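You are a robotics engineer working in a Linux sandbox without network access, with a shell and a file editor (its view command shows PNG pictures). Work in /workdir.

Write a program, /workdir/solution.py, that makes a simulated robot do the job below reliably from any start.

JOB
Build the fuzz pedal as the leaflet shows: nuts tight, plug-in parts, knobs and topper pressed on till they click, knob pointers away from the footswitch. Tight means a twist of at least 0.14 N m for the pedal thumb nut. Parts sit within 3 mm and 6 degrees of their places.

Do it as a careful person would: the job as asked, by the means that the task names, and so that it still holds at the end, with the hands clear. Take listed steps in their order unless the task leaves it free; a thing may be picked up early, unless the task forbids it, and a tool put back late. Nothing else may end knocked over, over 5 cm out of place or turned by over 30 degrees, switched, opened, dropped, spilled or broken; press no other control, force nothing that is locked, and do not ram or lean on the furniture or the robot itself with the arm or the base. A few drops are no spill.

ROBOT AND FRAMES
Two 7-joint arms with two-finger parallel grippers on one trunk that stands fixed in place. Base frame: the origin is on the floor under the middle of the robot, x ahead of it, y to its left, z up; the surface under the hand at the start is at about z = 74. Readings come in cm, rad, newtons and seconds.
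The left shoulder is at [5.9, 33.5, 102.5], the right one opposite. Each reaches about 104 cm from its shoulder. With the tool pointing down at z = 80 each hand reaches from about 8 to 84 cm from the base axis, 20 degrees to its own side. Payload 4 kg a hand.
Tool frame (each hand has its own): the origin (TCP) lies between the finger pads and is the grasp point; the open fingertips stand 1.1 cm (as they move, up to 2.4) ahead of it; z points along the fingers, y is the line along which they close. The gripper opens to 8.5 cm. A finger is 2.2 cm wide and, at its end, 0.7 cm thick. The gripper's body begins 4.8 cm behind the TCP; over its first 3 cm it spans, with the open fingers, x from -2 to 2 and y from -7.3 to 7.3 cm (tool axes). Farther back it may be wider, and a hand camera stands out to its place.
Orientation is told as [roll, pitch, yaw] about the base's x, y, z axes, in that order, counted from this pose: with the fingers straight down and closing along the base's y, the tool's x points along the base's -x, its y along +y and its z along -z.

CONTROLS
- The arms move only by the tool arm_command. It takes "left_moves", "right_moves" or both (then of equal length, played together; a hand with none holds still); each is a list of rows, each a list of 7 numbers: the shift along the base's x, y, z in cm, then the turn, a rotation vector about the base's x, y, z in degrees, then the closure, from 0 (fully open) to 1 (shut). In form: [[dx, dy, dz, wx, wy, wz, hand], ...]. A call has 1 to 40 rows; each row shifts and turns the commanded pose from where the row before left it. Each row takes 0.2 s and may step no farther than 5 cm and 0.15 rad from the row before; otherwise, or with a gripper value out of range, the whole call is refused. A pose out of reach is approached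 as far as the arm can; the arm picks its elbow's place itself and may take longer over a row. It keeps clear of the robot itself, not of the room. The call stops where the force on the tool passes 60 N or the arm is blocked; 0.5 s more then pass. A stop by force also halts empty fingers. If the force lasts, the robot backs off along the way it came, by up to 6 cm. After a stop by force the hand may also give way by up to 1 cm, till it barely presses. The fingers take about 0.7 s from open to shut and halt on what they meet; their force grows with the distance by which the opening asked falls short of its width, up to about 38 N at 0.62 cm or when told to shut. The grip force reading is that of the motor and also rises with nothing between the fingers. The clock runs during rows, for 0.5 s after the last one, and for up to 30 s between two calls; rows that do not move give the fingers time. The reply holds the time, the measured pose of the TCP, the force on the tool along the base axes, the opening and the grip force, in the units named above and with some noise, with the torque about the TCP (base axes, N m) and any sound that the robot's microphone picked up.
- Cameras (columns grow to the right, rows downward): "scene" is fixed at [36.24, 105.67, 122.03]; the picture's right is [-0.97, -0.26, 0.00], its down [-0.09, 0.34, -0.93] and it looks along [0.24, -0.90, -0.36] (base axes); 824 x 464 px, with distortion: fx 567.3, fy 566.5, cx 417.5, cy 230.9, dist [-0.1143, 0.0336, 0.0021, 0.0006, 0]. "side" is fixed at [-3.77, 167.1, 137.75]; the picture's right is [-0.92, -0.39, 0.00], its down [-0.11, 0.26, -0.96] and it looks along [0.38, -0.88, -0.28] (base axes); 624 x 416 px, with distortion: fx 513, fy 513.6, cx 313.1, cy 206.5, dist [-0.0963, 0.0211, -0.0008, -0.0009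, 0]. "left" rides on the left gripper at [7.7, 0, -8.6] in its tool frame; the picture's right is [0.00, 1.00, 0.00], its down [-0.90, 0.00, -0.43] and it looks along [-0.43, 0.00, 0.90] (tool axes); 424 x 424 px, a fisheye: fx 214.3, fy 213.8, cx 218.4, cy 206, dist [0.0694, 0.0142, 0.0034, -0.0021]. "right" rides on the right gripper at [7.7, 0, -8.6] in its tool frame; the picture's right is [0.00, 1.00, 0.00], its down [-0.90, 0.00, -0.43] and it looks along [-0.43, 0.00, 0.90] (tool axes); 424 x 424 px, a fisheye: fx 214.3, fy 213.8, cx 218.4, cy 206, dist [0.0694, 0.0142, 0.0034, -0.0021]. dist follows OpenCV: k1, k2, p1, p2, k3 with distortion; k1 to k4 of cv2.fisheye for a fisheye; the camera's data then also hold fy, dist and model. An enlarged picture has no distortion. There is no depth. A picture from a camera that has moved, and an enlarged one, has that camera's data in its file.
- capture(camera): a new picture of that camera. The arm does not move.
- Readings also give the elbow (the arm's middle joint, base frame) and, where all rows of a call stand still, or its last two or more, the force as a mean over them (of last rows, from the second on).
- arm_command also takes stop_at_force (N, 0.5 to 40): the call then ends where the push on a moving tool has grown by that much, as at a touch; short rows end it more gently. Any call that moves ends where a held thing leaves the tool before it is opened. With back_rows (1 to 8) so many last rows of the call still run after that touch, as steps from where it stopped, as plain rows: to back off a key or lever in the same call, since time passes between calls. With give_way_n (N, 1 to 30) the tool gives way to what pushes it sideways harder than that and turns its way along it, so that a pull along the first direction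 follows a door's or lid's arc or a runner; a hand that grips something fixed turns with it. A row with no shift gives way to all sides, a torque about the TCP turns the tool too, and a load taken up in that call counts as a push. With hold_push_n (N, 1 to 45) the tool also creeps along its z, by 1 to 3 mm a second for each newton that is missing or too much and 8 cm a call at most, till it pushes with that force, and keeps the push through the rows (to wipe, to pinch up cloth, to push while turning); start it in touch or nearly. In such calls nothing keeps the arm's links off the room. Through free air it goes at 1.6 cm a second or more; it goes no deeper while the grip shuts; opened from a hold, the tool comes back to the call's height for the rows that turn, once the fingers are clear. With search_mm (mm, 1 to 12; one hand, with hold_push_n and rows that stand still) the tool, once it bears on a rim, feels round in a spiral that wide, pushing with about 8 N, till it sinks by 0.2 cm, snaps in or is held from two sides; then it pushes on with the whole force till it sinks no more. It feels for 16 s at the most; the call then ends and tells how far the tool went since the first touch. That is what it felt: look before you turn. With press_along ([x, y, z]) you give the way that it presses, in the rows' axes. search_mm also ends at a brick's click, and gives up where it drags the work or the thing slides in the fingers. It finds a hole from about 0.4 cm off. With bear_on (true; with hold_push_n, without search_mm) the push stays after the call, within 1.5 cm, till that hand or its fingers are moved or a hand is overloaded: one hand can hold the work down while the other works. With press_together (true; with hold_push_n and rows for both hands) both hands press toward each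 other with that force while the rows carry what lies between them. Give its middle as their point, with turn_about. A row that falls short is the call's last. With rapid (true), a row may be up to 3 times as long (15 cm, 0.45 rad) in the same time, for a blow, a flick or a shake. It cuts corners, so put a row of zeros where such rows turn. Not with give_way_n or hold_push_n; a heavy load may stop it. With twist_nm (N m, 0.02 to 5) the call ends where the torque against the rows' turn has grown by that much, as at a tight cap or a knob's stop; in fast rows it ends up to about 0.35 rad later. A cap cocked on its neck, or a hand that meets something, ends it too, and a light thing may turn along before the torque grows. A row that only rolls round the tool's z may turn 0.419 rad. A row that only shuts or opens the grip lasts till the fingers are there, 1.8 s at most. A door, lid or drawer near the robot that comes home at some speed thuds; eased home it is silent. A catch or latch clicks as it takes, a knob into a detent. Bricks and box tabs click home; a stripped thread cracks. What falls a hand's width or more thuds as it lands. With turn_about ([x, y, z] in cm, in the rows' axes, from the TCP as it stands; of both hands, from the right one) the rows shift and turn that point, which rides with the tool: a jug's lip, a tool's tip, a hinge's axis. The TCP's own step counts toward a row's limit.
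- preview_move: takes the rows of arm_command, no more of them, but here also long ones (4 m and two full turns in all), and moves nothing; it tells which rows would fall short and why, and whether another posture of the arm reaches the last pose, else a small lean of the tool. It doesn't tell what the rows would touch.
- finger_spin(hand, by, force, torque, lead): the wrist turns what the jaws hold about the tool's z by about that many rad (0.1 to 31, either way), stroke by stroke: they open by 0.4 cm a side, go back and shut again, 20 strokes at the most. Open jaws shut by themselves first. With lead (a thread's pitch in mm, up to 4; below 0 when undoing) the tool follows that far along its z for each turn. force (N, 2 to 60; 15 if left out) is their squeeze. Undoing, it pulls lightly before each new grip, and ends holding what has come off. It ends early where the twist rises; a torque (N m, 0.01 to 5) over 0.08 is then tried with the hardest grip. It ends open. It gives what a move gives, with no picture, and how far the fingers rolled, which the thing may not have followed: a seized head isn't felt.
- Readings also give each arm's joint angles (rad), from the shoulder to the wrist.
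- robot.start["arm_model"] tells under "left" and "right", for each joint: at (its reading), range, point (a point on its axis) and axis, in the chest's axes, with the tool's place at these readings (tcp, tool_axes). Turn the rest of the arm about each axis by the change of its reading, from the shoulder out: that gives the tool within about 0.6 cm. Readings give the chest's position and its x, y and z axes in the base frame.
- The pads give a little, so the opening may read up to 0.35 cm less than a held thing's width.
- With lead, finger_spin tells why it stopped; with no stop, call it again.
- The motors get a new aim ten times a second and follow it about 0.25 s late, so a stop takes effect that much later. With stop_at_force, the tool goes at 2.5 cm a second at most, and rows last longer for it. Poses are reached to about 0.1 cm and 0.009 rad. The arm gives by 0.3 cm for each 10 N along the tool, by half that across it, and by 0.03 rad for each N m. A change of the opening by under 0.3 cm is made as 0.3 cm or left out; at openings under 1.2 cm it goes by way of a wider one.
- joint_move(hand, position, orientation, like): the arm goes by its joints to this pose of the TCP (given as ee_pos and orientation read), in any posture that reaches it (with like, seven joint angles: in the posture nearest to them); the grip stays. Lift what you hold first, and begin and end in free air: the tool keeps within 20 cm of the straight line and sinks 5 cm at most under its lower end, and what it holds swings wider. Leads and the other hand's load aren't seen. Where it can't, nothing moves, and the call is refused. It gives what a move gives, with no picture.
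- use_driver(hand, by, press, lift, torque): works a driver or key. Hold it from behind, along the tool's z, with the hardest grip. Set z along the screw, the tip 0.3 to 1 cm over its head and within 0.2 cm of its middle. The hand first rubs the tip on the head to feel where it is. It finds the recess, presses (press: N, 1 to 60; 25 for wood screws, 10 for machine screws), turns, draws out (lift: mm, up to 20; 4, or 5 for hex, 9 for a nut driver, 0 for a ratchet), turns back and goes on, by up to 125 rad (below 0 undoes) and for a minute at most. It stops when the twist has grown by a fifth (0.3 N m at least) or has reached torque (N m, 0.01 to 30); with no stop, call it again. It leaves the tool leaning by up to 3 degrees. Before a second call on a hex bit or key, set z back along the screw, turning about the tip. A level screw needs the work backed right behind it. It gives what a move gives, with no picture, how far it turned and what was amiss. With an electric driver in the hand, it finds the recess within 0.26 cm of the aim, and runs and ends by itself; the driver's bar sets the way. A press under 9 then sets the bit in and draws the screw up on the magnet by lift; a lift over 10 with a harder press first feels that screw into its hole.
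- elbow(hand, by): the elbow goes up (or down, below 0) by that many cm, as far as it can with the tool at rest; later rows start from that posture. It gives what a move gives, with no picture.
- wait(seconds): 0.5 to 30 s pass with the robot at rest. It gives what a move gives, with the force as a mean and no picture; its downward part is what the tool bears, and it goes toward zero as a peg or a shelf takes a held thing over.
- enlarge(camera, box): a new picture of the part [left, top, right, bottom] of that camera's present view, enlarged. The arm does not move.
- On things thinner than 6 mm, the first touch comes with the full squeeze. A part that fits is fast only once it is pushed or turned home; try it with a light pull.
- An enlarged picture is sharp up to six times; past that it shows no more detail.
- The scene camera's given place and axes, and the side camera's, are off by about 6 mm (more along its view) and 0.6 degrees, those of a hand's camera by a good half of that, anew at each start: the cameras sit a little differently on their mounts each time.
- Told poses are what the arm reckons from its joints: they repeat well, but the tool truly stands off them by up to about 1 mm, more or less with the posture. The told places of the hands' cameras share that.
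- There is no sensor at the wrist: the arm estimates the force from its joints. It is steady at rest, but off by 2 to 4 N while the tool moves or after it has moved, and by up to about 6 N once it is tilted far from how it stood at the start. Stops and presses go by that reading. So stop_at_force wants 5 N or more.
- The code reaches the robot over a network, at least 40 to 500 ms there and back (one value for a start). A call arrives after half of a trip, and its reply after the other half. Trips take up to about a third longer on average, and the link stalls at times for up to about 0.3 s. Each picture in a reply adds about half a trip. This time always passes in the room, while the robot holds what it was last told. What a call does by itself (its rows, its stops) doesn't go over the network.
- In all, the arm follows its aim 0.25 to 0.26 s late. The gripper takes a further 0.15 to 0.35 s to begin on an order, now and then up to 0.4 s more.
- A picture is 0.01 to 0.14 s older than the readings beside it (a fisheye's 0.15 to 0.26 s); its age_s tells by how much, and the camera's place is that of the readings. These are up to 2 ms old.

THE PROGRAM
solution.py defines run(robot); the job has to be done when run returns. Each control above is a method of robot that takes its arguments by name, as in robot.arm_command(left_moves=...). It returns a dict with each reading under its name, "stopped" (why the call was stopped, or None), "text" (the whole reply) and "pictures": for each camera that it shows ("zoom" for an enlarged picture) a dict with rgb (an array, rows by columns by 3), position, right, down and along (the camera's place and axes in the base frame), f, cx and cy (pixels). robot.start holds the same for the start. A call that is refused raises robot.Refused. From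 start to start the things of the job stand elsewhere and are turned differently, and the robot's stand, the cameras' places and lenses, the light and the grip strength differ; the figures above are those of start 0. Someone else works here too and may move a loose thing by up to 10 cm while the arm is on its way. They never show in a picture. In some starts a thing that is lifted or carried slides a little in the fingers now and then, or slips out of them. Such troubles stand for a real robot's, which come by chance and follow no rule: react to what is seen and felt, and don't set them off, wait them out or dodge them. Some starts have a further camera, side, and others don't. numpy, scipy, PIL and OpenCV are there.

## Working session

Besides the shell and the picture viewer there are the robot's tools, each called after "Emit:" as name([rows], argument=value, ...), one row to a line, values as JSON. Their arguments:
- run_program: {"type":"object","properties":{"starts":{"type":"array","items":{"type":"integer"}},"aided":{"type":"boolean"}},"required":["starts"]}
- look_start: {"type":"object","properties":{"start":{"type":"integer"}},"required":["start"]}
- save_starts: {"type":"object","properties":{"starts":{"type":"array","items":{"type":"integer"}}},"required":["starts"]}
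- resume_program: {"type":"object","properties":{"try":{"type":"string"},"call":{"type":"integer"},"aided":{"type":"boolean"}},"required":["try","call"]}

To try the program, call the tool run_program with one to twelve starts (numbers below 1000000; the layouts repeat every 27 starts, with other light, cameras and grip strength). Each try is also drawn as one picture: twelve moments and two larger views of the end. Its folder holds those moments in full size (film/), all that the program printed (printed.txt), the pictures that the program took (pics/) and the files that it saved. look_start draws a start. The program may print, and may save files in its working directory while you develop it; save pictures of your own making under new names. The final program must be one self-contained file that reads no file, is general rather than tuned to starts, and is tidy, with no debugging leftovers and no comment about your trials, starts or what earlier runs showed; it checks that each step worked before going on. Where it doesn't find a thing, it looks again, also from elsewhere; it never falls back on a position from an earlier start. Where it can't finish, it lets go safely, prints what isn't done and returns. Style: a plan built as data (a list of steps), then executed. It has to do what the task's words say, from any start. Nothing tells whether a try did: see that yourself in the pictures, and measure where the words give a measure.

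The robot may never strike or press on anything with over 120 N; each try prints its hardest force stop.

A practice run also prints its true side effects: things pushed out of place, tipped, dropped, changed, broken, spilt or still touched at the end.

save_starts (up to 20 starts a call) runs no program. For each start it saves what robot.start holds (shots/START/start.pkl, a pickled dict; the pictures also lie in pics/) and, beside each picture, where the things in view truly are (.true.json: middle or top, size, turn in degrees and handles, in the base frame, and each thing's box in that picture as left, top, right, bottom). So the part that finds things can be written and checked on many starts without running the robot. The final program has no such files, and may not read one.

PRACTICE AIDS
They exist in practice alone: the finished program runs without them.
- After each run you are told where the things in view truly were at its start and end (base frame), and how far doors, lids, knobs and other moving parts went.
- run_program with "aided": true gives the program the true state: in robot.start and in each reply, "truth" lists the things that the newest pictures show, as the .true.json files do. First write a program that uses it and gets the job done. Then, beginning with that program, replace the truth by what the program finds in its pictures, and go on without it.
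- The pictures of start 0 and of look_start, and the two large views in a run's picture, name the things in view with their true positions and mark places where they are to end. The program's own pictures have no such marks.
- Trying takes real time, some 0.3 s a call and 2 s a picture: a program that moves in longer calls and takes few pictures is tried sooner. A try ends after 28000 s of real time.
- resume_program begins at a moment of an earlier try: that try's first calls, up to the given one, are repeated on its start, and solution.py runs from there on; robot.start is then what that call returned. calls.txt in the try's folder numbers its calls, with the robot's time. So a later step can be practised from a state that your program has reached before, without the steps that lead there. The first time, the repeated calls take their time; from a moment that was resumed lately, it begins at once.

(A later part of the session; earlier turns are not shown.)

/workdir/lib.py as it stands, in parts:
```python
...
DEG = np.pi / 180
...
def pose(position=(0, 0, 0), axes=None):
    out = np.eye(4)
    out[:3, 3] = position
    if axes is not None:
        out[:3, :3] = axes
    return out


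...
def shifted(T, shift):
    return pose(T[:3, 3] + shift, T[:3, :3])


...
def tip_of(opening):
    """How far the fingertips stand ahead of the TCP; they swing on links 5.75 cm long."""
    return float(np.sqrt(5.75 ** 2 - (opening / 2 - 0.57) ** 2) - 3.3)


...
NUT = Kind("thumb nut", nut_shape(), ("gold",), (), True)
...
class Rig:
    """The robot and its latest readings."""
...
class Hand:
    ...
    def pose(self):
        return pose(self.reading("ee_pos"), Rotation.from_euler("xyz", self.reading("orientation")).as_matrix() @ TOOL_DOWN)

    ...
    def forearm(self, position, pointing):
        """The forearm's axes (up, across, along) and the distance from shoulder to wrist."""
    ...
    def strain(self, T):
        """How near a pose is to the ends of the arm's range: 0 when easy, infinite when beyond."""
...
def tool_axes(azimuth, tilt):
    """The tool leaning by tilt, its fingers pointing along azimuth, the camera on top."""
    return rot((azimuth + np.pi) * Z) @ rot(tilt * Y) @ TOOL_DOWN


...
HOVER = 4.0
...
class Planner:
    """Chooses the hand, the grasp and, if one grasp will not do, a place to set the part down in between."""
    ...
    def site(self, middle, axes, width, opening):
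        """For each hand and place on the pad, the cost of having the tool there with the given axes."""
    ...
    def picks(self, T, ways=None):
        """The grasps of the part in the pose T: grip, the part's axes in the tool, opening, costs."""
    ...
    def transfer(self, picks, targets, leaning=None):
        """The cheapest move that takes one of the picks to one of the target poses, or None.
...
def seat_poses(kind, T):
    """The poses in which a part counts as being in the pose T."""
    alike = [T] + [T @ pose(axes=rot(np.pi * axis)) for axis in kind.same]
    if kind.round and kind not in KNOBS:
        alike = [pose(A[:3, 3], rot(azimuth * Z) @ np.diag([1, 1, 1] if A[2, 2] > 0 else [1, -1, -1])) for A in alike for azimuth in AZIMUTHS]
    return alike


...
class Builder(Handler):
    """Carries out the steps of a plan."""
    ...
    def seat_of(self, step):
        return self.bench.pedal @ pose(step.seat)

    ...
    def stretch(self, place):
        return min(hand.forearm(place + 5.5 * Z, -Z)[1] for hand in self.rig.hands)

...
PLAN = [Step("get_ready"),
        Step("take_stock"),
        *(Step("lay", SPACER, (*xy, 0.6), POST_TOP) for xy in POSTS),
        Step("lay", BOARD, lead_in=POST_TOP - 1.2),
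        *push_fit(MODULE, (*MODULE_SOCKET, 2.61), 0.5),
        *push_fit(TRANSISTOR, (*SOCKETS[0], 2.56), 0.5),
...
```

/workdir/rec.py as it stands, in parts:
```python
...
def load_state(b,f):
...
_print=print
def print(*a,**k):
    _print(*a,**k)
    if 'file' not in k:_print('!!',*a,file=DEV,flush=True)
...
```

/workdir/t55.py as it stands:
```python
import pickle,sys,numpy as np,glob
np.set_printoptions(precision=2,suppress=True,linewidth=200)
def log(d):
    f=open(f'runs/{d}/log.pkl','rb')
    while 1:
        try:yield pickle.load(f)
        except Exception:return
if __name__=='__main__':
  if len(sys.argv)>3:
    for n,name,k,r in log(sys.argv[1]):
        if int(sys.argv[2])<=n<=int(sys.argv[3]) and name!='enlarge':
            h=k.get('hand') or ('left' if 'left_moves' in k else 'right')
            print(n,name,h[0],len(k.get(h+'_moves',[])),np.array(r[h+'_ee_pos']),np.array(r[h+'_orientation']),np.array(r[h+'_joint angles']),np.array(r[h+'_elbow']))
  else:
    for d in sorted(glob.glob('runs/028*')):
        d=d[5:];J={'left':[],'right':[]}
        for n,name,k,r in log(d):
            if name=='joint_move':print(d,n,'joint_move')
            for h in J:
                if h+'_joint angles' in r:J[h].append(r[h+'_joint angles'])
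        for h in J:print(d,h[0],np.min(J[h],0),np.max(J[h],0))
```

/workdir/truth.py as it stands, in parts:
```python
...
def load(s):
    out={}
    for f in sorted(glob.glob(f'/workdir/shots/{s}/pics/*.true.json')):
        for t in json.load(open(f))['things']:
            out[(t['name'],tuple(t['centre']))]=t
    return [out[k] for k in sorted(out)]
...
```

```bash
cd /workdir && sed -n 134,165p runs/028_start24/dev.txt | cut -c1-260; python3 - <<'EOF'
from t55 import *
for n,name,k,r in log('028_start24'):
    if 140<=n<=200 and name!='enlarge':
        T=[(t['centre']) for t in r.get('truth') or [] if 'spacer' in t['name']]
        h=k.get('hand') or ('left' if 'left_moves' in k else 'right')
        if 'left the tool' in r['text']: print(n,r['text'],k);last=n
EOF
```

```text
== step 3 lay the spacer
PICK spacer [51.324 25.938 74.692] t90 r c5.4 175/-50>-30/40 (0.30,0.00) w1.40 -> [79.448 -7.513 77.265] t0
  170 t376 cross_to<travel l [ 45.74  45.36 100.51] F [-1.5  1.6  1. ] w 2.12  
  171 t383 cross_to<travel r [49.43 26.36 80.5 ] F [-0.1 -1.5 -0.4] w 2.41  
  173 t386 confirm<pick_up r [49.46 26.37 86.51] F [ 0.2 -1.3 -1.2] w 2.41  
  174 fit confirm spacer 0.84 n207 d [0.028 0.013 0.002] r [-0.  -0.  -0.4] at [51.352 25.951 74.694]
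  175 t389 steady<take_hold r [49.67 26.05 78.71] F [-0.5 -1.5 -0.4] w 2.41  
  176 t390 descend<take_hold r [49.68 26.1  76.49] F [-0.1 -1.7 -0.2] w 2.41  
  177 t392 set_opening<take_hold r [49.68 26.09 76.51] F [-0.1 -1.6  0. ] w 1.3 T[51.4,25.9,74.6]^90 
  178 t393 pick_up<_rpick r [49.67 26.08 79.06] F [ 0.3 -1.8 -1.9] w 1.3 T[51.4,25.9,77.2]^90 
  179 t396 cross_to<travel r [53.38 21.55 87.98] F [ 0.6  0.9 -1.8] w 0.0  heard: thud stopped in row 11 (right hand): the held thing left the tool; the commanded pose is now the measured one
!! Trying to lay the spacer: the right hand was stopped on its way: stopped in row 11 (right hand): the held thing left the tool; the commanded pose is now the measured one.
  180 t397 set_opening<let_go r [53.39 21.56 87.98] F [ 0.8  0.8 -1.4] w 1.3  heard: thud, thud
  181 t398 let_go<free_hands r [52.98 20.79 90.3 ] F [-0.7 -1.  -1.5] w 1.3  
  182 t404 cross_to<travel r [ 45.76 -45.52 100.44] F [-0.1  1.8 -1.7] w 1.3  
  183 t408 cross_to<travel l [48.23 29.41 86.16] F [-0.5  2.1  2.6] w 2.12  
  185 t411 cross_to<travel l [45.15 17.3  86.14] F [-0.4  0.9  3.6] w 2.12  
  187 t414 cross_to<travel l [55.69 21.41 86.2 ] F [-1.5  0.1  3.4] w 2.12  
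  184 rec [55.  21.5]  0.0s
  189 t417 cross_to<travel l [51.7  41.18 97.17] F [-0.6  1.1  2.2] w 2.12  
  191 t420 cross_to<travel l [72.72 41.37 97.16] F [-1.8  0.8  2.4] w 2.12  
  193 t423 cross_to<travel l [72.75 21.98 97.15] F [-1.1  0.7  2.1] w 2.12  
  195 t427 cross_to<travel l [51.85 22.3  97.22] F [0.5 1.  2.9] w 2.12  
  197 t430 cross_to<travel l [52.6   2.98 97.17] F [-0.2  1.1  2.7] w 2.12  
  199 t433 cross_to<travel l [73.19  2.28 97.19] F [-0.7  1.3  4. ] w 2.12  
  201 t437 cross_to<travel l [ 45.81  45.58 100.53] F [-2.3  1.2  3.2] w 2.12  
  202 t439 cross_to<travel r [ 51.53 -41.06  97.29] F [-0.3 -1.  -0.9] w 1.3  
  204 t442 cross_to<travel r [ 72.47 -41.28  97.28] F [-0.2 -2.2  0. ] w 1.3  
  206 t446 cross_to<travel r [ 72.52 -21.82  97.31] F [-0.3 -0.8 -0.3] w 1.3  
  208 t449 cross_to<travel r [ 51.61 -22.21  97.25] F [-0.3 -0.8 -1.2] w 1.3  
  210 t459 cross_to<travel r [ 45.8  -45.37 100.4 ] F [-0.8 -1.8 -2. ] w 1.3  
  211 t462 cross_to<travel l [63.74 40.   87.74] F [-0.5  2.2  1.7] w 2.12  
179 t: 395.9
left_ee_pos: [45.74, 45.36, 100.5]
left_orientation: [0.0, 0.178, -3.14]
left_force: [-0.6, 0.1, 1.7]
left_torque: [0.04, -0.22, 0.16]
left_opening: 2.12
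left_gripper_force: 0.0
left_joint angles: [-0.504, 0.194, -0.185, 1.803, -0.026, 0.981, 0.337]
left_elbow: [12.7, 37.31, 143.81]
right_ee_pos: [53.38, 21.55, 87.98]
right_orientation: [0.484, -0.726, -0.807]
right_force: [0.6, 0.9, -1.8]
right_torque: [-0.07, -0.17, -0.1]
right_opening: 0.0
right_gripper_force: 31.3
right_joint angles: [0.965, 1.072, -0.478, 1.084, 1.379, 1.265, 0.709]
right_elbow: [27.41, -3.1, 122.8]
right joints allow a turn about the tool's z of: [3.84, -2.269]
chest position: [-0.0, -0.0, 102.48]
chest axes: [[1.0, 0.0, 0.0], [0.0, 1.0, 0.0], [0.0, 0.0, 1.0]]
heard: thud
stopped in row 11 (right hand): the held thing left the tool; the commanded pose is now the measured one {'right_moves': [[0.0, 0.0, 3.001084006325854, 0.0, 0.0, 0.0, 1.0], [0.0, 0.0, 3.00108400632584, 0.0, 0.0, 0.0, 1.0], [0.0, 0.0, 3.001084006325854, 0.0, 0.0, 0.0, 1.0], [0.0, 0.0, 0.0, 0.0, 0.0, 0.0, 1.0], [0.6114858677142436, -0.7351293091028488, 0.0, 6.068198025696237, -0.30475602626169385, -5.591309276068688, 1.0], [0.6114858677142365, -0.7351293091028523, 0.0, 2.925835737667367, -0.02688401599568187, -2.9620617153792232, 1.0], [0.6114858677142436, -0.7351293091028488, 0.0, 2.931018395264935, -0.05444277720011795, -2.995608007232385, 1.0], [0.6114858677142436, -0.7351293091028488, 0.0, 2.934955195871913, -0.08221729982983354, -3.028462968792941, 1.0], [0.6114858677142365, -0.7351293091028488, 0.0, 2.9377100407612704, -0.11019253564755467, -3.060657766342359, 1.0], [0.6114858677142436, -0.7351293091028488, 0.0, 2.939337897727465, -0.13835404735773518, -3.0922176001122414, 1.0], [0.6114858677142436, -0.7351293091028523, 0.0, 2.939886412226882, -0.16668788908114257, -3.123162770191089, 1.0], [0.6114858677142365, -0.7351293091028488, 0.0, 2.9393972195171285, -0.19518051645516593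, -3.153509552636453, 1.0], [0.6114858677142436, -0.7351293091028488, 0.0, 2.937907023616006, -0.2238187208883204, -3.1832709287052365, 1.0], [0.6114858677142365, -0.7351293091028523, 0.0, 2.9354484924491584, -0.25258958381134333, -3.2124571993314404, 1.0], [0.6114858677142436, -0.7351293091028488, 0.0, 2.9320510065769936, -0.28148044772350295, -3.241076509126261, 1.0], [0.6114858677142365, -0.7351293091028488, 0.0, 2.9277412900774538, -0.31047890152973473, -3.2691352983952386, 1.0], [0.6114858677142436, -0.7351293091028488, 0.0, 2.922543945611137, -0.3395727781821151, -3.2966386973622965, 1.0], [0.6114858677142436, -0.7351293091028523, 0.0, 2.916481910785039, -0.36875016302419117, -3.323590873569292, 1.0], [0.6114858677142365, -0.7351293091028488, 0.0, 2.9095768492281873, -0.3979994115289863, -3.349995340985078, 1.0], [0.6114858677142436, -0.7351293091028488, 0.0, 2.9018494869774165, -0.42730917534523605, -3.3758552375154074, 1.0], [0.6114858677142436, -0.7351293091028488, 0.0, 2.8933199026349383, -0.45666843574584054, -3.4011735762090614, 1.0], [0.6114858677142365, -0.7351293091028523, 0.0, 2.884007778124668, -0.4860665437171847, -3.4259534744055173, 1.0], [0.6114858677142436, -0.7351293091028488, 0.0, 2.873932615635672, -0.515493266056885, -3.4501983642830885, 1.0], [0.6114858677142436, -0.7351293091028488, 0.0, 2.863113925402566, -0.5449388369621522, -3.4739121877006465, 1.0], [0.6114858677142365, -0.7351293091028488, 0.0, 2.8515713882748006, -0.5743940147088886, -3.4970995778302414, 1.0], [0.6114858677142436, -0.7351293091028523, 0.0, 2.8393249965172767, -0.6038501431413102, -3.519766029832663, 1.0], [0.6114858677142365, -0.7351293091028452, 0.0, 2.8263951759299797, -0.6332992178254355, -3.541918062706249, 1.0], [0.6114858677142436, -0.7351293091028523, 0.0, 2.812802892145336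, -0.6627339568723732, -3.563563374437016, 1.0], [0.6114858677142365, -0.7351293091028523, 0.0, 2.798569743843353, -0.6921478766151661, -3.584710992677573, 1.0], [0.6114858677142507, -0.7351293091028452, 0.0, 2.7837180455983765, -0.7215353725342565, -3.6053714233949794, 1.0], [0.6114858677142365, -0.7351293091028523, 0.0, 2.768270903136436, -0.7508918060812773, -3.6255568002473715, 1.0], [0.6114858677142507, -0.7351293091028523, 0.0, 2.7522522839318166, -0.780213598358603, -3.6452810378926666, 1.0], [0.6114858677142365, -0.7351293091028452, 0.0, 2.7356870863148526, -0.8094983319889135, -3.664559993020154, 1.0], [0.6114858677142365, -0.7351293091028523, 0.0, 2.7186012106082744, -0.8387448629727854, -3.683411637649587, 1.0], [0.6114858677142365, -0.7351293091028452, 0.0, 2.7010216362758634, -0.8679534449072515, -3.7018562502103642, 1.0], [0.6114858677142365, -0.7351293091028523, 0.0, 2.6829765096891385, -0.89712586866099, -3.719916631150944, 1.0], [0.6114858677142507, -0.7351293091028523, 0.0, 2.664495247930944, -0.9262656215134538, -3.7376183514163843, 1.0], [0.6114858677142365, -0.7351293091028452, 0.0, 2.6456086651315176, -0.9553780709347278, -3.7549900441878434, 1.0], [0.6114858677142507, -0.7351293091028523, 0.0, 2.6263491292513623, -0.9844706796923041, -3.7720637529603436, 1.0], [0.6114858677142365, -0.7351293091028523, 0.0, 2.6067507591226637, -1.0135532609501163, -3.7888753525708987, 1.0]]}
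```

```bash
cd /workdir && grep -h "left the tool" runs/02[3-8]*/dev.txt | grep -v '^!!' | cut -c1-200; for s in 15 3; do awk '/^== step 17/{on=1} /^== step 21/{on=0} on' runs/028_start$s/dev.txt | grep "^== \|drag\|slide_pedal\|sight_pedal" | head -30 | cut -c1-200; done
```

```text
  461 t962 pick_up<_rpick r [ 60.76 -12.21  80.26] F [-0.4 -0.7 -0.4] w 0.0 stopped in row 3 (right hand): the held thing left the tool; the commanded pose is now the measured one
  205 t388 travel<sight_seat l [60.62 19.68 87.93] F [-2.   0.6 -1.5] w 0.0 heard: thud stopped in row 11 (left hand): the held thing left the tool; the commanded pose is now the measured one
  249 t468 travel<sight_seat l [60.63  9.41 88.01] F [-1.4 -1.6 -2.8] w 0.0 heard: thud stopped in row 15 (left hand): the held thing left the tool; the commanded pose is now the measured one
  200 t404 travel<sight_seat l [60.42 12.59 87.95] F [0.2 0.6 0.8] w 0.0  heard: thud stopped in row 9 (left hand): the held thing left the tool; the commanded pose is now the measured one
  371 t738 let_go<press l [71.03 -7.18 80.28] F [-0.8 -0.7  1.7] w 2.96  stopped in row 3 (left hand): the held thing left the tool; the commanded pose is now the measured one
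  509 t999 let_go<press r [ 71.33 -12.47  80.05] F [-1.6 -1.   1.4] w 2.56  stopped in row 2 (right hand): the held thing left the tool; the commanded pose is now the measured one
  172 t343 travel<sight_seat r [68.6   4.53 88.06] F [ 0.2  0.  -1.3] w 0.0  heard: thud stopped in row 11 (right hand): the held thing left the tool; the commanded pose is now the measured one
  441 t870 pick_up<_rpick r [ 69.76 -26.27  81.92] F [-0.5 -0.4 -1.8] w 0.0  stopped in row 3 (right hand): the held thing left the tool; the commanded pose is now the measured one
  474 t927 pick_up<_rpick r [ 70.04 -26.38  82.08] F [-1.4  0.1  0.3] w 0.0  stopped in row 3 (right hand): the held thing left the tool; the commanded pose is now the measured one
  643 t1427 travel<set_down r [ 87.34 -32.6   79.8 ] F [ 0.8 -0.2 -0.6] w 0.0  stopped in row 1 (right hand): the held thing left the tool; the commanded pose is now the measured one
  183 t392 travel<sight_seat r [73.74 -9.33 87.88] F [ 0.5  0.1 -0.5] w 0.0  heard: thud stopped in row 13 (right hand): the held thing left the tool; the commanded pose is now the measured one
  249 t524 travel<sight_seat r [56.55  0.49 87.83] F [ 0.8 -0.8 -0.5] w 0.0  stopped in row 33 (right hand): the held thing left the tool; the commanded pose is now the measured one
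  1013 t2126 travel<set_down l [59.09 15.96 87.86] F [2.2 0.7 1.9] w 0.0  heard: thud stopped in row 17 (left hand): the held thing left the tool; the commanded pose is now the measured one
  608 t1448 pick_up<_rpick l [57.44 42.89 80.25] F [ 2.2 -0.7  1.3] w 0.0  stopped in row 3 (left hand): the held thing left the tool; the commanded pose is now the measured one
  832 t1998 travel<sight_seat l [61.1  18.32 87.81] F [ 0.4 -1.4  2.1] w 0.0  heard: thud stopped in row 13 (left hand): the held thing left the tool; the commanded pose is now the measured one
  389 t783 cross_to<travel l [58.75 21.19 88.  ] F [ 0.6 -1.7 -0.5] w 0.0  heard: thud stopped in row 13 (left hand): the held thing left the tool; the commanded pose is now the measured one
  455 t925 set_opening<take_hold l [57.45 22.07 77.51] F [-0.9 -0.6  0.9] w 0.0  stopped in row 1 (left hand): the held thing left the tool; the commanded pose is now the measured one
  173 t394 cross_to<travel r [55.11 17.02 88.01] F [-1.4  0.4  1.1] w 0.0  stopped in row 5 (right hand): the held thing left the tool; the commanded pose is now the measured one
  1072 t2845 pick_up<_rpick r [ 59.55 -28.09  80.21] F [0.2 0.3 0.1] w 0.0  stopped in row 3 (right hand): the held thing left the tool; the commanded pose is now the measured one
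  179 t396 cross_to<travel r [53.38 21.55 87.98] F [ 0.6  0.9 -1.8] w 0.0  heard: thud stopped in row 11 (right hand): the held thing left the tool; the commanded pose is now the measured one
  401 t950 set_opening<take_hold r [61.59 -0.86 78.18] F [0.8 1.  1.4] w 0.0 T[61.7,-1.1,75.6]^90 stopped in row 1 (right hand): the held thing left the tool; the commanded pose is now the measured on
  266 t542 cross_to<travel r [51.8   3.19 87.89] F [-0.2  2.5 -1.6] w 0.0  heard: thud stopped in row 6 (right hand): the held thing left the tool; the commanded pose is now the measured one
  348 t727 cross_to<travel l [59.83 19.64 88.06] F [-0.3 -0.8 -1.2] w 0.0  heard: thud stopped in row 9 (left hand): the held thing left the tool; the commanded pose is now the measured one
  760 t2149 cross_to<travel l [58.75 23.38 88.  ] F [-2.5 -0.4 -2.5] w 0.0  stopped in row 4 (left hand): the held thing left the tool; the commanded pose is now the measured one
  904 t2513 cross_to<travel l [58.95 23.6  88.  ] F [-2.1 -0.5 -0.9] w 0.0  heard: thud stopped in row 16 (left hand): the held thing left the tool; the commanded pose is now the measured one
  1070 t2911 cross_to<travel l [58.94 23.59 81.76] F [-2.5 -0.7 -0.2] w 0.0  stopped in row 17 (left hand): the held thing left the tool; the commanded pose is now the measured one
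  359 t812 set_opening<take_hold r [ 60.9  -13.57  78.33] F [0.2 1.2 2.1] w 0.0 T[60.4,-12.7,75.6]^90 stopped in row 1 (right hand): the held thing left the tool; the commanded pose is now the measure
== step 17 screw the thumb nut
  501 fit sight_pedal S:face plate 0.90 n342 d [-0.029  0.     0.019] r [0.  0.  0.5] at [72.506 -2.548 76.24 ]
== step 18 screw the thumb nut
  526 fit sight_pedal S:face plate 0.93 n267 d [ 0.001 -0.015  0.01 ] r [-0.  -0.   0.1] at [72.51  -2.565 76.251]
== step 19 screw the thumb nut
  544 fit sight_pedal S:face plate 0.93 n213 d [-0.014  0.066 -0.018] r [ 0.   0.  -0.1] at [72.495 -2.498 76.232]
  548 t1429 drag<slide_pedal r [62.85 -0.96 83.91] F [ 8.2 -2.4 -0.5] w 0.8  
  549 t1432 drag<slide_pedal r [62.17 -0.7  83.9 ] F [-1.2 -3.   0.7] w 0.8  
  551 t1434 let_go<slide_pedal r [61.79 -0.6  86.34] F [-0.1 -0.3 -0.9] w 1.6  
  552 t1435 slide_pedal<screw r [61.8  -0.55 86.34] F [ 0.1 -0.3 -1. ] w 1.6  
  553 fit sight_pedal S:face plate 0.94 n191 d [ 0.038 -0.005 -0.023] r [-0.  -0.  -0.2] at [62.044 -0.681 76.209]
  563 fit sight_pedal S:face plate 0.85 n243 d [ 0.01  -0.038  0.041] r [0.  0.  0.3] at [62.053 -0.719 76.25 ]
== step 20 screw the thumb nut
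== step 17 screw the thumb nut
  553 fit sight_pedal S:face plate 0.91 n268 d [-0.105  0.051  0.042] r [0.  0.  0.2] at [72.562 -7.459 76.239]
== step 18 screw the thumb nut
  577 fit sight_pedal S:face plate 0.90 n236 d [ 0.066 -0.047  0.049] r [-0.  -0.  -0.1] at [72.63  -7.506 76.29 ]
== step 19 screw the thumb nut
  595 fit sight_pedal S:face plate 0.95 n226 d [-0.053  0.003 -0.054] r [0.  0.  0.1] at [72.575 -7.502 76.233]
  600 t1569 drag<slide_pedal r [62.42 -7.69 83.85] F [ 9.3 -1.3 -0.5] w 0.77  
  601 t1571 drag<slide_pedal r [61.78 -7.59 83.88] F [ 1.2 -2.  -0.7] w 0.8  
  603 t1574 let_go<slide_pedal r [61.43 -7.4  86.38] F [ 1.1  0.8 -1.7] w 1.57  
  604 t1574 slide_pedal<screw r [61.45 -7.41 86.33] F [ 1.   0.7 -1.8] w 1.57  
  605 fit sight_pedal S:face plate 0.94 n204 d [ 0.063  0.03  -0.004] r [0.  0.  0.2] at [61.658 -7.632 76.228]
  718 fit sight_pedal S:face plate 0.89 n217 d [ 0.005 -0.003  0.006] r [ 0.  -0.  -0.1] at [61.662 -7.635 76.234]
== step 20 screw the thumb nut
```

```bash
cd /workdir && cat > t56.py <<'EOF'
import sys,pickle,os
os.chdir('/tmp');sys.path.insert(0,'/workdir')
exec(open('/workdir/lib.py').read()+open('/workdir/rec.py').read())
class Fake:
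    Refused=Exception
    def __init__(s,d):s.start=pickle.load(open(f'/workdir/runs/{d}/start.pkl','rb'))
def builder(d,i):
    b=Builder(Rig(Fake(d)));load_state(b,f'/workdir/runs/{d}/state{i}.pkl');return b
if __name__=='__main__':
  for d in('028_start15','028_start3'):
    b=builder(d,21);step=PLAN[20];seat=b.seat_of(step)
    _print(d,seat[:3,3],b.stretch(seat[:3,3]),[(t.kind.name,t.place) for t in b.bench.loose])
    th=[t for t in b.bench.loose if t.kind is NUT][0]
    P=Planner(b.bench,th);picks=P.picks(th.pose);seats=seat_poses(NUT,seat)
    m=P.transfer(picks,seats,straight_down);_print(m and m.cost)
    for az in range(0,360,30):
        ax=tool_axes(az*DEG,0);tool=pose(seat[:3,3]+.15*Z-ax@[0,0,tip_of(2.07)],ax)
        c=P.site(seat[:3,3]+.15*Z,ax,2.07,2.67)
        _print(az,[[round(h.strain(shifted(tool,z*Z)),2) for z in(0,HOVER)] for h in b.rig.hands],[round(h.forearm(shifted(tool,HOVER*Z)[:3,3],-Z)[1],2) for h in b.rig.hands],None if c is None else c.min(1))
EOF
python3 t56.py; python3 - <<'EOF'
from t55 import *
for d,ns in(('028_start3',(609,646,833)),('028_start5',(793,))):
    for n,name,k,r in log(d):
        if n in ns:print(d,n,r[k['hand']+'_opening'],r[k['hand']+'_gripper_force'])
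EOF
grep -n "did not come tight\|cannot follow" -B14 -A3 runs/028_start20/dev.txt | cut -c1-330 | sed -n 1,60p
```

```text
028_start15 [69.074  4.251 81.049] 71.20864849167218 [('black knob', array([ 75.5  , -32.992,  75.991])), ('topper', array([ 88.571, -32.672,  74.591])), ('red knob', array([ 51.611, -33.194,  74.891])), ('teal knob', array([ 62.102, -36.076,  75.991])), ('thumb nut', array([ 59.575, -27.962,  75.691]))]
None
0 [[0.21, 0.46], [inf, inf]] [np.float64(71.45), np.float64(75.44)] [0.692   inf]
30 [[0.21, 0.46], [inf, inf]] [np.float64(71.45), np.float64(75.44)] [0.692   inf]
60 [[0.21, 0.46], [inf, inf]] [np.float64(71.45), np.float64(75.44)] [0.692   inf]
90 [[0.21, 0.46], [inf, inf]] [np.float64(71.45), np.float64(75.44)] [0.692   inf]
120 [[0.71, 0.96], [inf, inf]] [np.float64(71.45), np.float64(75.44)] [1.437   inf]
150 [[inf, inf], [inf, inf]] [np.float64(71.45), np.float64(75.44)] None
180 [[1.1, 1.35], [inf, inf]] [np.float64(71.45), np.float64(75.44)] [2.027   inf]
210 [[0.27, 0.52], [inf, inf]] [np.float64(71.45), np.float64(75.44)] [0.782   inf]
240 [[0.21, 0.46], [inf, inf]] [np.float64(71.45), np.float64(75.44)] [0.692   inf]
270 [[0.21, 0.46], [inf, inf]] [np.float64(71.45), np.float64(75.44)] [0.692   inf]
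300 [[0.21, 0.46], [inf, inf]] [np.float64(71.45), np.float64(75.44)] [0.692   inf]
330 [[0.21, 0.46], [inf, inf]] [np.float64(71.45), np.float64(75.44)] [0.692   inf]
028_start3 [68.785 -2.617 81.054] 71.7854924545397 [('red knob', array([ 63.89 , -42.002,  75.991])), ('black knob', array([ 75.507, -37.961,  75.991])), ('topper', array([ 84.704, -36.685,  75.691])), ('teal knob', array([ 74.396, -42.784,  75.991])), ('thumb nut', array([59.139, 23.438, 75.691]))]
None
0 [[inf, inf], [0.38, 0.7]] [np.float64(74.27), np.float64(72.02)] [  inf 1.056]
30 [[inf, inf], [0.38, 0.7]] [np.float64(74.27), np.float64(72.02)] [  inf 1.056]
60 [[inf, inf], [0.38, 0.7]] [np.float64(74.27), np.float64(72.02)] [  inf 1.056]
90 [[inf, inf], [0.38, 0.7]] [np.float64(74.27), np.float64(72.02)] [  inf 1.056]
120 [[inf, inf], [0.38, 0.7]] [np.float64(74.27), np.float64(72.02)] [  inf 1.056]
150 [[inf, inf], [0.43, 0.75]] [np.float64(74.27), np.float64(72.02)] [  inf 1.126]
180 [[inf, inf], [1.22, 1.54]] [np.float64(74.27), np.float64(72.02)] [  inf 2.311]
210 [[inf, inf], [inf, inf]] [np.float64(74.27), np.float64(72.02)] None
240 [[inf, inf], [0.92, 1.24]] [np.float64(74.27), np.float64(72.02)] [  inf 1.862]
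270 [[inf, inf], [0.38, 0.71]] [np.float64(74.27), np.float64(72.02)] [  inf 1.058]
300 [[inf, inf], [0.38, 0.7]] [np.float64(74.27), np.float64(72.02)] [  inf 1.056]
330 [[inf, inf], [0.38, 0.7]] [np.float64(74.27), np.float64(72.02)] [  inf 1.056]
028_start3 609 3.08 0.0
028_start3 646 2.73 0.1
028_start3 833 2.62 0.2
028_start5 793 2.85 0.1
557-  525 fit sight_seat T:thumb nut 0.48 n220 d [-0.077  0.081 -0.092] r [-0. -0.  0.] at [ 62.829 -14.773  76.146]
558-  526 fit look_at_load thumb nut 0.80 n90 d [-0.032 -0.    -0.015] r [0. 0. 0.] at [-0.014 -0.     2.666]
559-  526 fit look_at_load thumb nut 0.84 n90 d [-0.057 -0.001  0.021] r [-0.  0. -0.] at [-0.04  -0.001  2.701]
560-  526 fit look_at_load thumb nut 0.84 n90 d [-0.055 -0.001  0.02 ] r [-0.   0.2 -0. ] at [-0.038 -0.001  2.7  ]
561-  527 t1092 line_up<screw r [ 62.72 -14.72  87.11] F [-0.3  0.   0.7] w 1.96 T[62.7,-14.7,84.4]^1 
562-  528 t1093 descend<line_up r [ 62.72 -14.72  86.  ] F [-0.2  0.3  0.7] w 1.96 T[62.7,-14.7,83.3]^1 
563-  529 t1095 steady<line_up r [ 62.76 -14.7   85.23] F [-1.5 -1.3 -0.1] w 1.96 T[62.7,-14.7,82.6]^1 
564-  530 t1097 steady<line_up r [ 62.77 -14.75  85.15] F [-0.4 -1.7 -0.6] w 1.96 T[62.7,-14.8,82.5]^1 
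565-  531 t1099 steady<line_up r [ 62.81 -14.74  85.2 ] F [-0.3 -0.2  1.3] w 1.96 T[62.8,-14.8,82.5]^1 
566-  532 t1101 descend<sink r [ 62.8  -14.72  84.25] F [ 0.1 -1.   1.2] w 1.96 T[62.8,-14.7,81.6]^0 stopped in row 4 (right hand): FORCE
567-  533 t1160 spin<screw r [ 62.78 -14.79  84.12] F [-0.5 -0.6 -0.1] w 2.96  fingers rolled: 13.963 strokes: 5
568-  534 t1177 spin<screw r [ 63.03 -14.67  84.63] F [ 0.4 -0.1  0. ] w 0.0 T[62.8,-14.8,81.4]^0 fingers rolled: 0.0 strokes: 0 stopped: the grip shut on nothing
569-  535 t1178 set_opening<let_go r [ 63.03 -14.68  84.63] F [ 0.2  0.  -0.1] w 1.28  
570-  536 t1180 let_go<screw r [ 63.02 -14.67  87.15] F [-0.2 -0.7 -0.7] w 1.28  
571:!! Trying to screw the thumb nut: the nut did not come tight on the face plate.
572-  537 t1182 cross_to<travel r [ 53.23 -11.08  91.52] F [0.4 0.3 0.1] w 1.28  
573-  539 t1184 cross_to<travel r [ 57.27 -23.27  91.48] F [ 0.5  0.2 -0.2] w 1.28  
574-  541 t1186 cross_to<travel r [ 63.74 -14.39  91.48] F [-0.1  0.4 -0.1] w 1.28  
575-  538 rec [ 62.9 -14.9] thumb nut 0.87 t0; 1.7s
576-  543 t1194 cross_to<travel r [ 62.86 -14.79  87.16] F [ 0.  -0.1 -0.3] w 3.08  
577-  544 fit confirm thumb nut 0.85 n128 d [-0.004 -0.001 -0.   ] r [0. 0. 0.] at [ 62.81  -14.783  81.381]
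578-  545 t1196 steady<take_hold r [ 62.77 -14.8   85.31] F [ 0.1 -0.3  0.9] w 3.08  
579-  546 t1198 descend<take_hold r [ 62.8  -14.79  83.12] F [ 0.3 -0.3 -0.1] w 3.08  
580-  547 t1199 set_opening<take_hold r [ 62.78 -14.77  83.16] F [ 0.  -0.2  0.2] w 2.07 T[62.8,-14.8,81.4]^0 
581-  548 t1210 spin<take_on_post r [ 62.8  -14.76  83.18] F [-0.9 -0.1  0.5] w 3.16  fingers rolled: -2.007 strokes: 2
582-  549 t1211 set_opening<take_on_post r [ 62.8  -14.76  83.18] F [-1.   0.1  0.7] w 2.07 T[62.8,-14.8,81.4]^0 
583-  550 t1286 spin<screw r [ 62.8  -14.75  82.91] F [ 0.6 -1.2  0.4] w 3.13  fingers rolled: 17.733 strokes: 7
584-  551 t1350 spin<screw r [ 62.76 -14.73  82.91] F [ 0.  -0.2 -0.2] w 3.13  fingers rolled: 6.283 strokes: 7
585-  552 t1381 spin<screw r [ 62.76 -14.74  82.93] F [-0.1 -0.1 -0.1] w 2.07 T[62.7,-14.7,81.1]^0 fingers rolled: 0.035 strokes: 5 stopped: the arm has no room for the strokes
586-  553 t1382 set_opening<let_go r [ 62.75 -14.75  82.93] F [ 0.1 -0.6  0.4] w 2.84  
587-  554 t1383 let_go<screw r [ 62.63 -14.61  84.58] F [-1.  -1.7  1.3] w 2.84  right hand out of reach, approached as far as the arm can: row 3 (row 3: joint 7 at its end (1 is at the shoulder); short by 0.9 cm and 0.017 rad)
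588:!! Trying to screw the thumb nut: the right arm cannot follow.
589-  555 t1391 cross_to<travel r [ 53.34 -10.94  91.57] F [ 0.2 -0.1  1.3] w 2.84  
590-  557 t1393 cross_to<travel r [ 57.32 -23.14  91.59] F [0.1 0.2 0. ] w 2.84  
591-  559 t1395 cross_to<travel r [ 63.87 -14.23  91.61] F [ 0.1 -1.1  0.2] w 2.84  
```

```bash
cd /workdir && python3 t55.py 028_start20 531 575 | cut -c1-170; sed -n 540,557p runs/028_start20/dev.txt | cut -c1-200;  sed -n 592,615p runs/028_start20/dev.txt | cut -c1-250
```

```text
531 arm_command r 6 [ 62.81 -14.74  85.2 ] [0.   0.02 1.57] [ 0.06  0.93 -0.57  1.16  0.51  1.19 -2.2 ] [ 39.48 -31.7  127.9 ]
532 arm_command r 4 [ 62.8  -14.72  84.25] [0.   0.02 1.57] [ 0.06  0.94 -0.56  1.17  0.51  1.17 -2.2 ] [ 39.79 -31.59 127.51]
533 finger_spin r 0 [ 62.78 -14.79  84.12] [0.   0.   0.17] [ 0.61  0.92  0.63  1.22 -0.54  1.17 -2.93] [ 34.   -14.38 127.71]
534 finger_spin r 0 [ 63.03 -14.67  84.63] [ 0.01  0.01 -2.97] [ 0.26  0.86 -0.11  1.2   0.1   1.08 -0.21] [ 36.9  -25.21 129.98]
535 arm_command r 1 [ 63.03 -14.68  84.63] [ 0.01  0.01 -2.97] [ 0.26  0.86 -0.11  1.2   0.1   1.08 -0.21] [ 36.9  -25.21 129.98]
536 arm_command r 3 [ 63.02 -14.67  87.15] [ 0.01  0.01 -2.97] [ 0.26  0.83 -0.11  1.17  0.1   1.14 -0.21] [ 36.11 -25.4  130.89]
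537 arm_command r 8 [ 53.23 -11.08  91.52] [-0.    0.26 -2.71] [ 0.29  0.48 -0.2   1.74  0.15  0.68 -0.13] [ 24.49 -27.99 139.9 ]
539 arm_command r 6 [ 57.27 -23.27  91.48] [ 0.    0.26 -2.95] [ 0.09  0.47 -0.13  1.74  0.1   0.68 -0.07] [ 25.1 -31.8 140. ]
541 arm_command r 6 [ 63.74 -14.39  91.48] [ 0.    0.27 -2.83] [ 0.23  0.64 -0.14  1.43  0.13  0.81 -0.1 ] [ 30.6  -27.91 136.21]
543 arm_command r 13 [ 62.86 -14.79  87.16] [ 0.    0.   -1.84] [ 0.13  0.86 -0.38  1.16  0.31  1.17  0.8 ] [ 37.61 -29.5  130.  ]
545 arm_command r 6 [ 62.77 -14.8   85.31] [ 0.    0.   -1.84] [ 0.13  0.88 -0.37  1.18  0.31  1.13  0.79] [ 38.1 -29.4 129.4]
546 arm_command r 5 [ 62.8  -14.79  83.12] [ 0.    0.   -1.84] [ 0.13  0.91 -0.36  1.2   0.32  1.08  0.79] [ 38.82 -29.2  128.49]
547 arm_command r 1 [ 62.78 -14.77  83.16] [ 0.    0.   -1.84] [ 0.13  0.91 -0.36  1.2   0.32  1.08  0.79] [ 38.8  -29.21 128.59]
548 finger_spin r 0 [ 62.8  -14.76  83.18] [0.   0.   0.16] [-0.04  1.02 -0.8   1.19  0.71  1.21  2.56] [ 41.49 -35.2  124.91]
549 arm_command r 1 [ 62.8  -14.76  83.18] [0.   0.   0.16] [-0.04  1.02 -0.8   1.19  0.71  1.21  2.56] [ 41.49 -35.2  124.91]
550 finger_spin r 0 [ 62.8  -14.75  82.91] [-0.01 -0.01  1.28] [ 0.53  0.9   0.45  1.24 -0.4   1.08 -1.9 ] [ 34.8  -16.81 128.59]
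551 finger_spin r 0 [ 62.76 -14.73  82.91] [ 0.   -0.   -0.34] [ 0.86  1.32  1.57  1.25 -1.34  1.65 -3.08] [ 33.69  -2.79 112.1 ]
552 finger_spin r 0 [ 62.76 -14.74  82.93] [ 0.   -0.   -0.34] [ 0.86  1.32  1.57  1.25 -1.34  1.65 -3.08] [ 33.69  -2.79 112.1 ]
553 arm_command r 1 [ 62.75 -14.75  82.93] [ 0.   -0.   -0.34] [ 0.86  1.32  1.57  1.25 -1.34  1.65 -3.08] [ 33.69  -2.79 112.1 ]
554 arm_command r 3 [ 62.63 -14.61  84.58] [ 0.   -0.   -0.33] [ 0.85  1.4   1.76  1.24 -1.47  1.8  -3.06] [ 34.29  -2.49 108.91]
555 arm_command r 33 [ 53.34 -10.94  91.57] [ 0.    0.27 -2.71] [ 1.24  0.92  1.5   1.77 -1.15  1.23  0.94] [ 18.    -1.31 127.5 ]
557 arm_command r 6 [ 57.32 -23.14  91.59] [ 0.    0.26 -2.94] [ 0.99  0.93  1.51  1.77 -1.16  1.24  0.95] [ 25.6   -5.09 127.3 ]
559 arm_command r 6 [ 63.87 -14.23  91.61] [-0.    0.27 -2.83] [ 0.96  1.02  1.42  1.46 -1.19  1.31  0.78] [ 27.5   -3.99 124.11]
561 arm_command r 8 [ 62.88 -14.65  87.27] [-0.    0.01  3.14] [ 0.83  1.15  1.39  1.2  -1.12  1.56  0.32] [ 32.8  -5.1 119. ]
563 arm_command r 6 [ 62.86 -14.61  85.45] [-0.    0.01  3.14] [ 0.84  1.17  1.37  1.22 -1.13  1.52  0.33] [ 32.91  -4.7  118.3 ]
564 arm_command r 6 [ 62.67 -14.7   85.39] [-0.    0.01  3.14] [ 0.84  1.17  1.36  1.23 -1.13  1.52  0.34] [ 32.71  -4.71 118.4 ]
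565 arm_command r 5 [ 62.67 -14.69  83.21] [-0.    0.01  3.14] [ 0.84  1.2   1.36  1.25 -1.16  1.49  0.35] [ 33.01  -4.22 117.12]
566 arm_command r 1 [ 62.64 -14.73  83.18] [-0.    0.01  3.14] [ 0.84  1.2   1.36  1.25 -1.16  1.49  0.36] [ 33.01  -4.22 117.12]
567 finger_spin r 0 [ 62.78 -14.8   83.21] [ 0.    0.   -1.14] [ 0.73  1.02  0.94  1.24 -0.81  1.26  2.2 ] [ 33.3   -9.4  124.11]
568 arm_command r 1 [ 62.78 -14.8   83.21] [ 0.    0.   -1.14] [ 0.73  1.02  0.94  1.24 -0.81  1.26  2.2 ] [ 33.3   -9.4  124.11]
569 finger_spin r 0 [ 62.77 -14.73  83.15] [0.   0.01 3.01] [ 0.78  1.07  1.07  1.25 -0.92  1.31  0.12] [ 33.01  -7.61 122.3 ]
570 arm_command r 1 [ 62.77 -14.73  83.15] [0.   0.01 3.01] [ 0.78  1.07  1.07  1.25 -0.92  1.31  0.12] [ 33.01  -7.61 122.3 ]
571 arm_command r 3 [ 62.73 -14.73  85.65] [-0.    0.01  3.01] [ 0.78  1.03  1.08  1.22 -0.88  1.35  0.1 ] [ 32.52  -8.08 123.59]
572 arm_command r 4 [ 62.77 -14.72  88.12] [0.   0.01 3.01] [ 0.78  1.01  1.1   1.19 -0.87  1.41  0.09] [ 32.18  -8.42 124.51]
574 arm_command r 9 [ 45.67 -45.42 100.45] [-0.    0.17 -3.14] [ 0.64  0.39  1.36  1.83 -0.55  1.14  0.89] [ 19.9  -23.91 141.1 ]
575 arm_command l 17 [62.68  7.18 81.8 ] [ 0.01 -0.   -2.62] [ 0.45  0.95  0.07  1.1  -0.07  1.1  -0.9 ] [ 36.91  18.5  127.  ]
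  512 t1063 look_at_seat<lay l [68.83 -8.81 88.76] F [-0.7  1.7  0.4] w 1.6  
  513 fit look_at_seat face plate 0.86 n235 d [ 0.052 -0.073  0.041] r [-0. -0.  0.] at [69.334 -9.107 76.238]
   T pedal base [69.2, -9.0, 78.3] 96.0 0
   T pedal face plate [69.3, -9.1, 81.4] -84.0 0
STATE 17 call 513 real 1846 cpu 203
== step 17 screw the thumb nut
PICK thumb nut [ 52.113 -11.907  74.871] t39 r c4.0 -14/40>-90/1 (0.00,0.00) w2.07 -> [ 62.842 -14.737  80.997] t0
  514 t1068 cross_to<travel l [ 45.97  45.53 100.5 ] F [-0.5  1.3 -0.2] w 1.6  
  515 t1073 cross_to<travel r [ 50.41 -11.45  80.87] F [ 1.2 -0.8  0.1] w 3.08  
  516 fit confirm thumb nut 0.80 n128 d [-0.005  0.014 -0.   ] r [-0.  -0.  -0.6] at [ 52.108 -11.894  74.871]
  517 t1075 steady<take_hold r [ 50.47 -11.46  79.07] F [ 0.6 -1.2 -0.4] w 3.08  
  518 t1077 descend<take_hold r [ 50.45 -11.45  76.91] F [ 0.8 -1.4 -0.1] w 3.08  
  519 t1078 set_opening<take_hold r [ 50.44 -11.44  76.92] F [ 0.5 -1.4  0.8] w 1.96 T[52.1,-11.9,74.8]^39 
  520 t1080 pick_up<_rpick r [ 50.49 -11.47  79.41] F [-0.2 -1.5 -1.1] w 1.96 T[52.1,-11.9,77.3]^39 
  521 t1087 cross_to<travel r [ 62.72 -12.46  87.08] F [-0.6 -0.4 -0.1] w 1.96 T[62.7,-12.5,84.4]^1 
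  523 fit sight_pedal S:face plate 0.91 n220 d [ 0.045 -0.094  0.043] r [-0.  -0.   0.2] at [69.327 -9.128 76.24 ]
  524 t1090 sight_seat<line_up r [ 57.73 -14.7   87.12] F [-0.4 -0.4 -0.1] w 1.96 T[57.7,-14.7,84.4]^1 
  525 fit sight_seat T:thumb nut 0.48 n220 d [-0.077  0.081 -0.092] r [-0. -0.  0.] at [ 62.829 -14.773  76.146]
  556 rec [ 62.9 -14.9] thumb nut 0.89 t0; 1.8s
  561 t1402 cross_to<travel r [ 62.88 -14.65  87.27] F [-0.4 -0.3 -0.2] w 3.13  
  562 fit confirm thumb nut 0.78 n128 d [-0.068  0.017  0.   ] r [ 0. -0. -0.] at [ 62.683 -14.734  81.039]
  563 t1404 steady<take_hold r [ 62.86 -14.61  85.45] F [0.  0.4 0.4] w 3.13  
  564 t1406 steady<take_hold r [ 62.67 -14.7   85.39] F [-0.4  0.3  0.8] w 3.13  
  565 t1408 descend<take_hold r [ 62.67 -14.69  83.21] F [ 0.8 -0.5  1.2] w 3.13  
  566 t1409 set_opening<take_hold r [ 62.64 -14.73  83.18] F [ 0.  -1.2  0.8] w 1.96 T[62.7,-14.7,81.1]^0 
  567 t1420 spin<take_on_post r [ 62.78 -14.8   83.21] F [ 0.1 -1.5 -0.1] w 2.96  fingers rolled: -2.007 strokes: 2
  568 t1421 set_opening<take_on_post r [ 62.78 -14.8   83.21] F [ 0.  -1.6  0. ] w 1.96 T[62.7,-14.7,81.1]^0 
  569 t1438 spin<screw r [ 62.77 -14.73  83.15] F [ 0.5 -0.8 -0.6] w 2.96  fingers rolled: 2.845 strokes: 3 stopped: the twist at the wrist rose to the torque asked for
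  570 t1439 set_opening<let_go r [ 62.77 -14.73  83.15] F [ 0.4 -0.9 -0.7] w 3.76  
  571 t1441 let_go<screw r [ 62.73 -14.73  85.65] F [-0.9 -1.1 -0.3] w 3.76  
  572 t1442 look_at_seat<screw r [ 62.77 -14.72  88.12] F [-1.4 -0.5 -0.1] w 3.76  
  573 fit look_at_seat thumb nut 0.81 n128 d [-0.17   0.11   0.011] r [-0. -0.  0.] at [ 62.736 -14.744  81.049]
   T pedal base [69.2, -9.0, 78.3] 96.0 0
   T pedal thumb nut [62.7, -14.7, 81.1] -75.0 0
STATE 18 call 573 real 3163 cpu 216
== step 18 screw the thumb nut
PICK thumb nut [62.728  7.276 75.695] t0 l c0.3 30/0>-141/0 (0.00,0.45) w2.07 -> [61.826 -4.913 81.038] t0
  574 t1448 cross_to<travel r [ 45.67 -45.42 100.45] F [-0.4 -0.7 -0.4] w 3.76  
  575 t1452 cross_to<travel l [62.68  7.18 81.8 ] F [0.6 1.6 0.2] w 3.08  
  576 fit confirm thumb nut 0.77 n127 d [-0.003  0.014 -0.   ] r [ 0. -0. -0.] at [62.725  7.29  75.695]
  577 t1454 steady<take_hold l [62.72  7.16 80.  ] F [-0.2  1.1  0.3] w 3.08  
  578 t1456 steady<take_hold l [62.69  7.31 80.02] F [-0.3  0.4  0.6] w 3.08  
```

```bash
cd /workdir && python3 - <<'EOF'
from t55 import *
for d in sorted(glob.glob('runs/028*')):
    d=d[5:];prev=None;out=[]
    for n,name,k,r in log(d):
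        if name=='finger_spin':
            h=k['hand'];t=r['text'].split('fingers rolled:')[1].replace('\n',' ')
            t=t.replace('the twist at the wrist rose to the torque asked for','TQ').replace('strokes: ','/').replace('stopped: ','')[:45]
            out.append(f"{n}{h[0]} j7 {prev[h+'_joint angles'][6]:.1f}>{r[h+'_joint angles'][6]:.1f} dt{r['t']-prev['t']:.0f}{t}")
        prev=r
    print(d);print('  '+'\n  '.join(out[:12]))
EOF
```

```text
028_start0
  520r j7 -1.7>-2.8 dt72 16.93 /6
  521r j7 -2.8>-2.8 dt71 15.708 /6
  522r j7 -2.8>-1.3 dt40 5.411 /4 TQ
  546l j7 1.9>2.6 dt59 13.439 /5
  547l j7 2.6>2.7 dt71 15.882 /6
  548l j7 2.7>1.1 dt52 8.552 /5 TQ
  603r j7 -1.8>-2.8 dt59 13.614 /5
  604r j7 -2.8>-2.8 dt71 15.708 /6
  605r j7 -2.8>-1.5 dt53 8.988 /5 TQ
  629l j7 -1.8>2.7 dt64 17.279 /6
  630l j7 2.7>2.7 dt72 15.708 /6
  631l j7 2.7>0.6 dt38 4.957 /4 TQ
028_start1
  511r j7 1.3>-2.8 dt64 17.279 /6
  512r j7 -2.8>-2.8 dt71 15.708 /6
  513r j7 -2.8>-1.1 dt39 4.957 /4 TQ
  536r j7 -0.9>-2.8 dt61 14.661 /6
  537r j7 -2.8>-2.9 dt71 15.708 /6
  538r j7 -2.9>-0.4 dt58 7.645 /6 TQ
  571r j7 1.2>-2.8 dt63 16.93 /6
  572r j7 -2.8>-2.8 dt71 15.708 /6
  573r j7 -2.8>-1.1 dt39 5.411 /4 TQ
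  595r j7 1.8>-2.7 dt64 17.279 /6
  596r j7 -2.7>-2.8 dt71 15.882 /6
  597r j7 -2.8>-0.8 dt38 4.782 /4 TQ
028_start15
  509r j7 0.8>-2.7 dt63 16.581 /6
  510r j7 -2.7>-2.8 dt71 15.882 /6
  511r j7 -2.8>-1.4 dt46 5.411 /5 TQ
  535l j7 1.8>2.7 dt71 16.755 /6
  536l j7 2.7>2.8 dt71 15.708 /6
  537l j7 2.8>1.3 dt40 5.411 /4 TQ
  572r j7 -0.2>-2.8 dt61 15.359 /6
  573r j7 -2.8>-2.8 dt71 15.708 /6
  574r j7 -2.8>-0.3 dt48 6.51 /5 TQ
028_start20
  533r j7 -2.2>-2.9 dt60 13.963 /5
  534r j7 -2.9>-0.2 dt17 0.0 /0 the grip shut on nothing
  548r j7 0.8>2.6 dt10 -2.007 /2
  550r j7 2.6>-1.9 dt75 17.733 /7
  551r j7 -1.9>-3.1 dt64 6.283 /7
  552r j7 -3.1>-3.1 dt31 0.035 /5 the arm has no room for the strokes
  567r j7 0.4>2.2 dt10 -2.007 /2
  569r j7 2.2>0.1 dt17 2.845 /3 TQ
  594l j7 1.7>2.7 dt72 16.755 /6
  595l j7 2.7>2.7 dt72 15.708 /6
  596l j7 2.7>0.9 dt39 4.957 /4 TQ
  632r j7 0.2>-2.9 dt61 15.533 /6
028_start21
  478r j7 -2.0>-2.6 dt72 16.755 /6
  479r j7 -2.6>-2.8 dt72 15.882 /6
  480r j7 -2.8>-1.1 dt39 5.393 /4 TQ
  503l j7 1.6>2.9 dt60 13.788 /5
  504l j7 2.9>2.7 dt72 15.533 /6
  505l j7 2.7>1.5 dt53 8.988 /5 TQ
  540r j7 1.8>-2.7 dt64 17.279 /6
  541r j7 -2.7>-2.7 dt72 15.708 /6
  542r j7 -2.7>-0.4 dt39 4.503 /4 TQ
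  566l j7 0.1>2.8 dt61 15.359 /6
  567l j7 2.8>2.8 dt71 15.708 /6
  568l j7 2.8>-0.2 dt50 7.191 /5 TQ
028_start24
  
028_start25
  550r j7 1.0>-2.8 dt64 16.93 /6
  551r j7 -2.8>-2.8 dt72 15.708 /6
  552r j7 -2.8>-1.5 dt39 5.411 /4 TQ
  574r j7 -0.6>-2.9 dt61 15.01 /6
  575r j7 -2.9>-2.9 dt71 15.708 /6
  576r j7 -2.9>-0.1 dt51 7.208 /5 TQ
  628r j7 -1.6>-2.8 dt60 13.788 /5
  629r j7 -2.8>-2.8 dt71 15.708 /6
  630r j7 -2.8>-1.4 dt53 8.552 /5 TQ
  653r j7 1.7>-2.7 dt64 17.279 /6
  654r j7 -2.7>-2.7 dt71 15.708 /6
  655r j7 -2.7>-1.0 dt39 5.393 /4 TQ
028_start26
  596r j7 -1.6>-2.9 dt72 16.93 /6
  597r j7 -2.9>-2.9 dt72 15.708 /6
  598r j7 -2.9>-1.1 dt39 5.411 /4 TQ
  612r j7 1.7>2.6 dt17 -2.007 /2
  614r j7 2.6>1.7 dt15 1.71 /3 TQ
  636r j7 -1.8>-2.8 dt72 16.755 /6
  637r j7 -2.8>-2.8 dt71 15.708 /6
  638r j7 -2.8>-1.0 dt39 5.411 /4 TQ
  691r j7 0.1>-2.7 dt61 15.533 /6
  692r j7 -2.7>-2.7 dt71 15.708 /6
  693r j7 -2.7>-0.2 dt49 6.51 /5 TQ
  717l j7 -1.8>2.7 dt64 17.279 /6
028_start3
  561r j7 0.2>-2.8 dt62 15.882 /6
  562r j7 -2.8>-2.8 dt71 15.708 /6
  563r j7 -2.8>-2.0 dt40 5.864 /4 TQ
  586l j7 1.9>2.7 dt72 16.581 /6
  587l j7 2.7>2.7 dt72 15.708 /6
  588l j7 2.7>1.5 dt40 5.812 /4 TQ
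  727r j7 -1.8>-2.8 dt59 13.788 /5
  728r j7 -2.8>-2.8 dt71 15.708 /6
  729r j7 -2.8>-1.1 dt53 8.552 /5 TQ
028_start5
  539r j7 -0.9>-2.8 dt61 14.661 /6
  540r j7 -2.8>-2.8 dt72 15.708 /6
  541r j7 -2.8>-0.1 dt52 7.191 /5 TQ
  566l j7 1.7>2.7 dt59 13.614 /5
  567l j7 2.7>2.7 dt72 15.708 /6
  568l j7 2.7>1.1 dt52 8.5 /5 TQ
  603r j7 1.8>-2.8 dt64 17.453 /6
  604r j7 -2.8>-2.8 dt72 15.708 /6
  605r j7 -2.8>-0.7 dt38 4.904 /4 TQ
  630l j7 -1.8>2.8 dt64 17.453 /6
  631l j7 2.8>2.8 dt72 15.708 /6
  632l j7 2.8>0.1 dt37 4.259 /4 TQ
```

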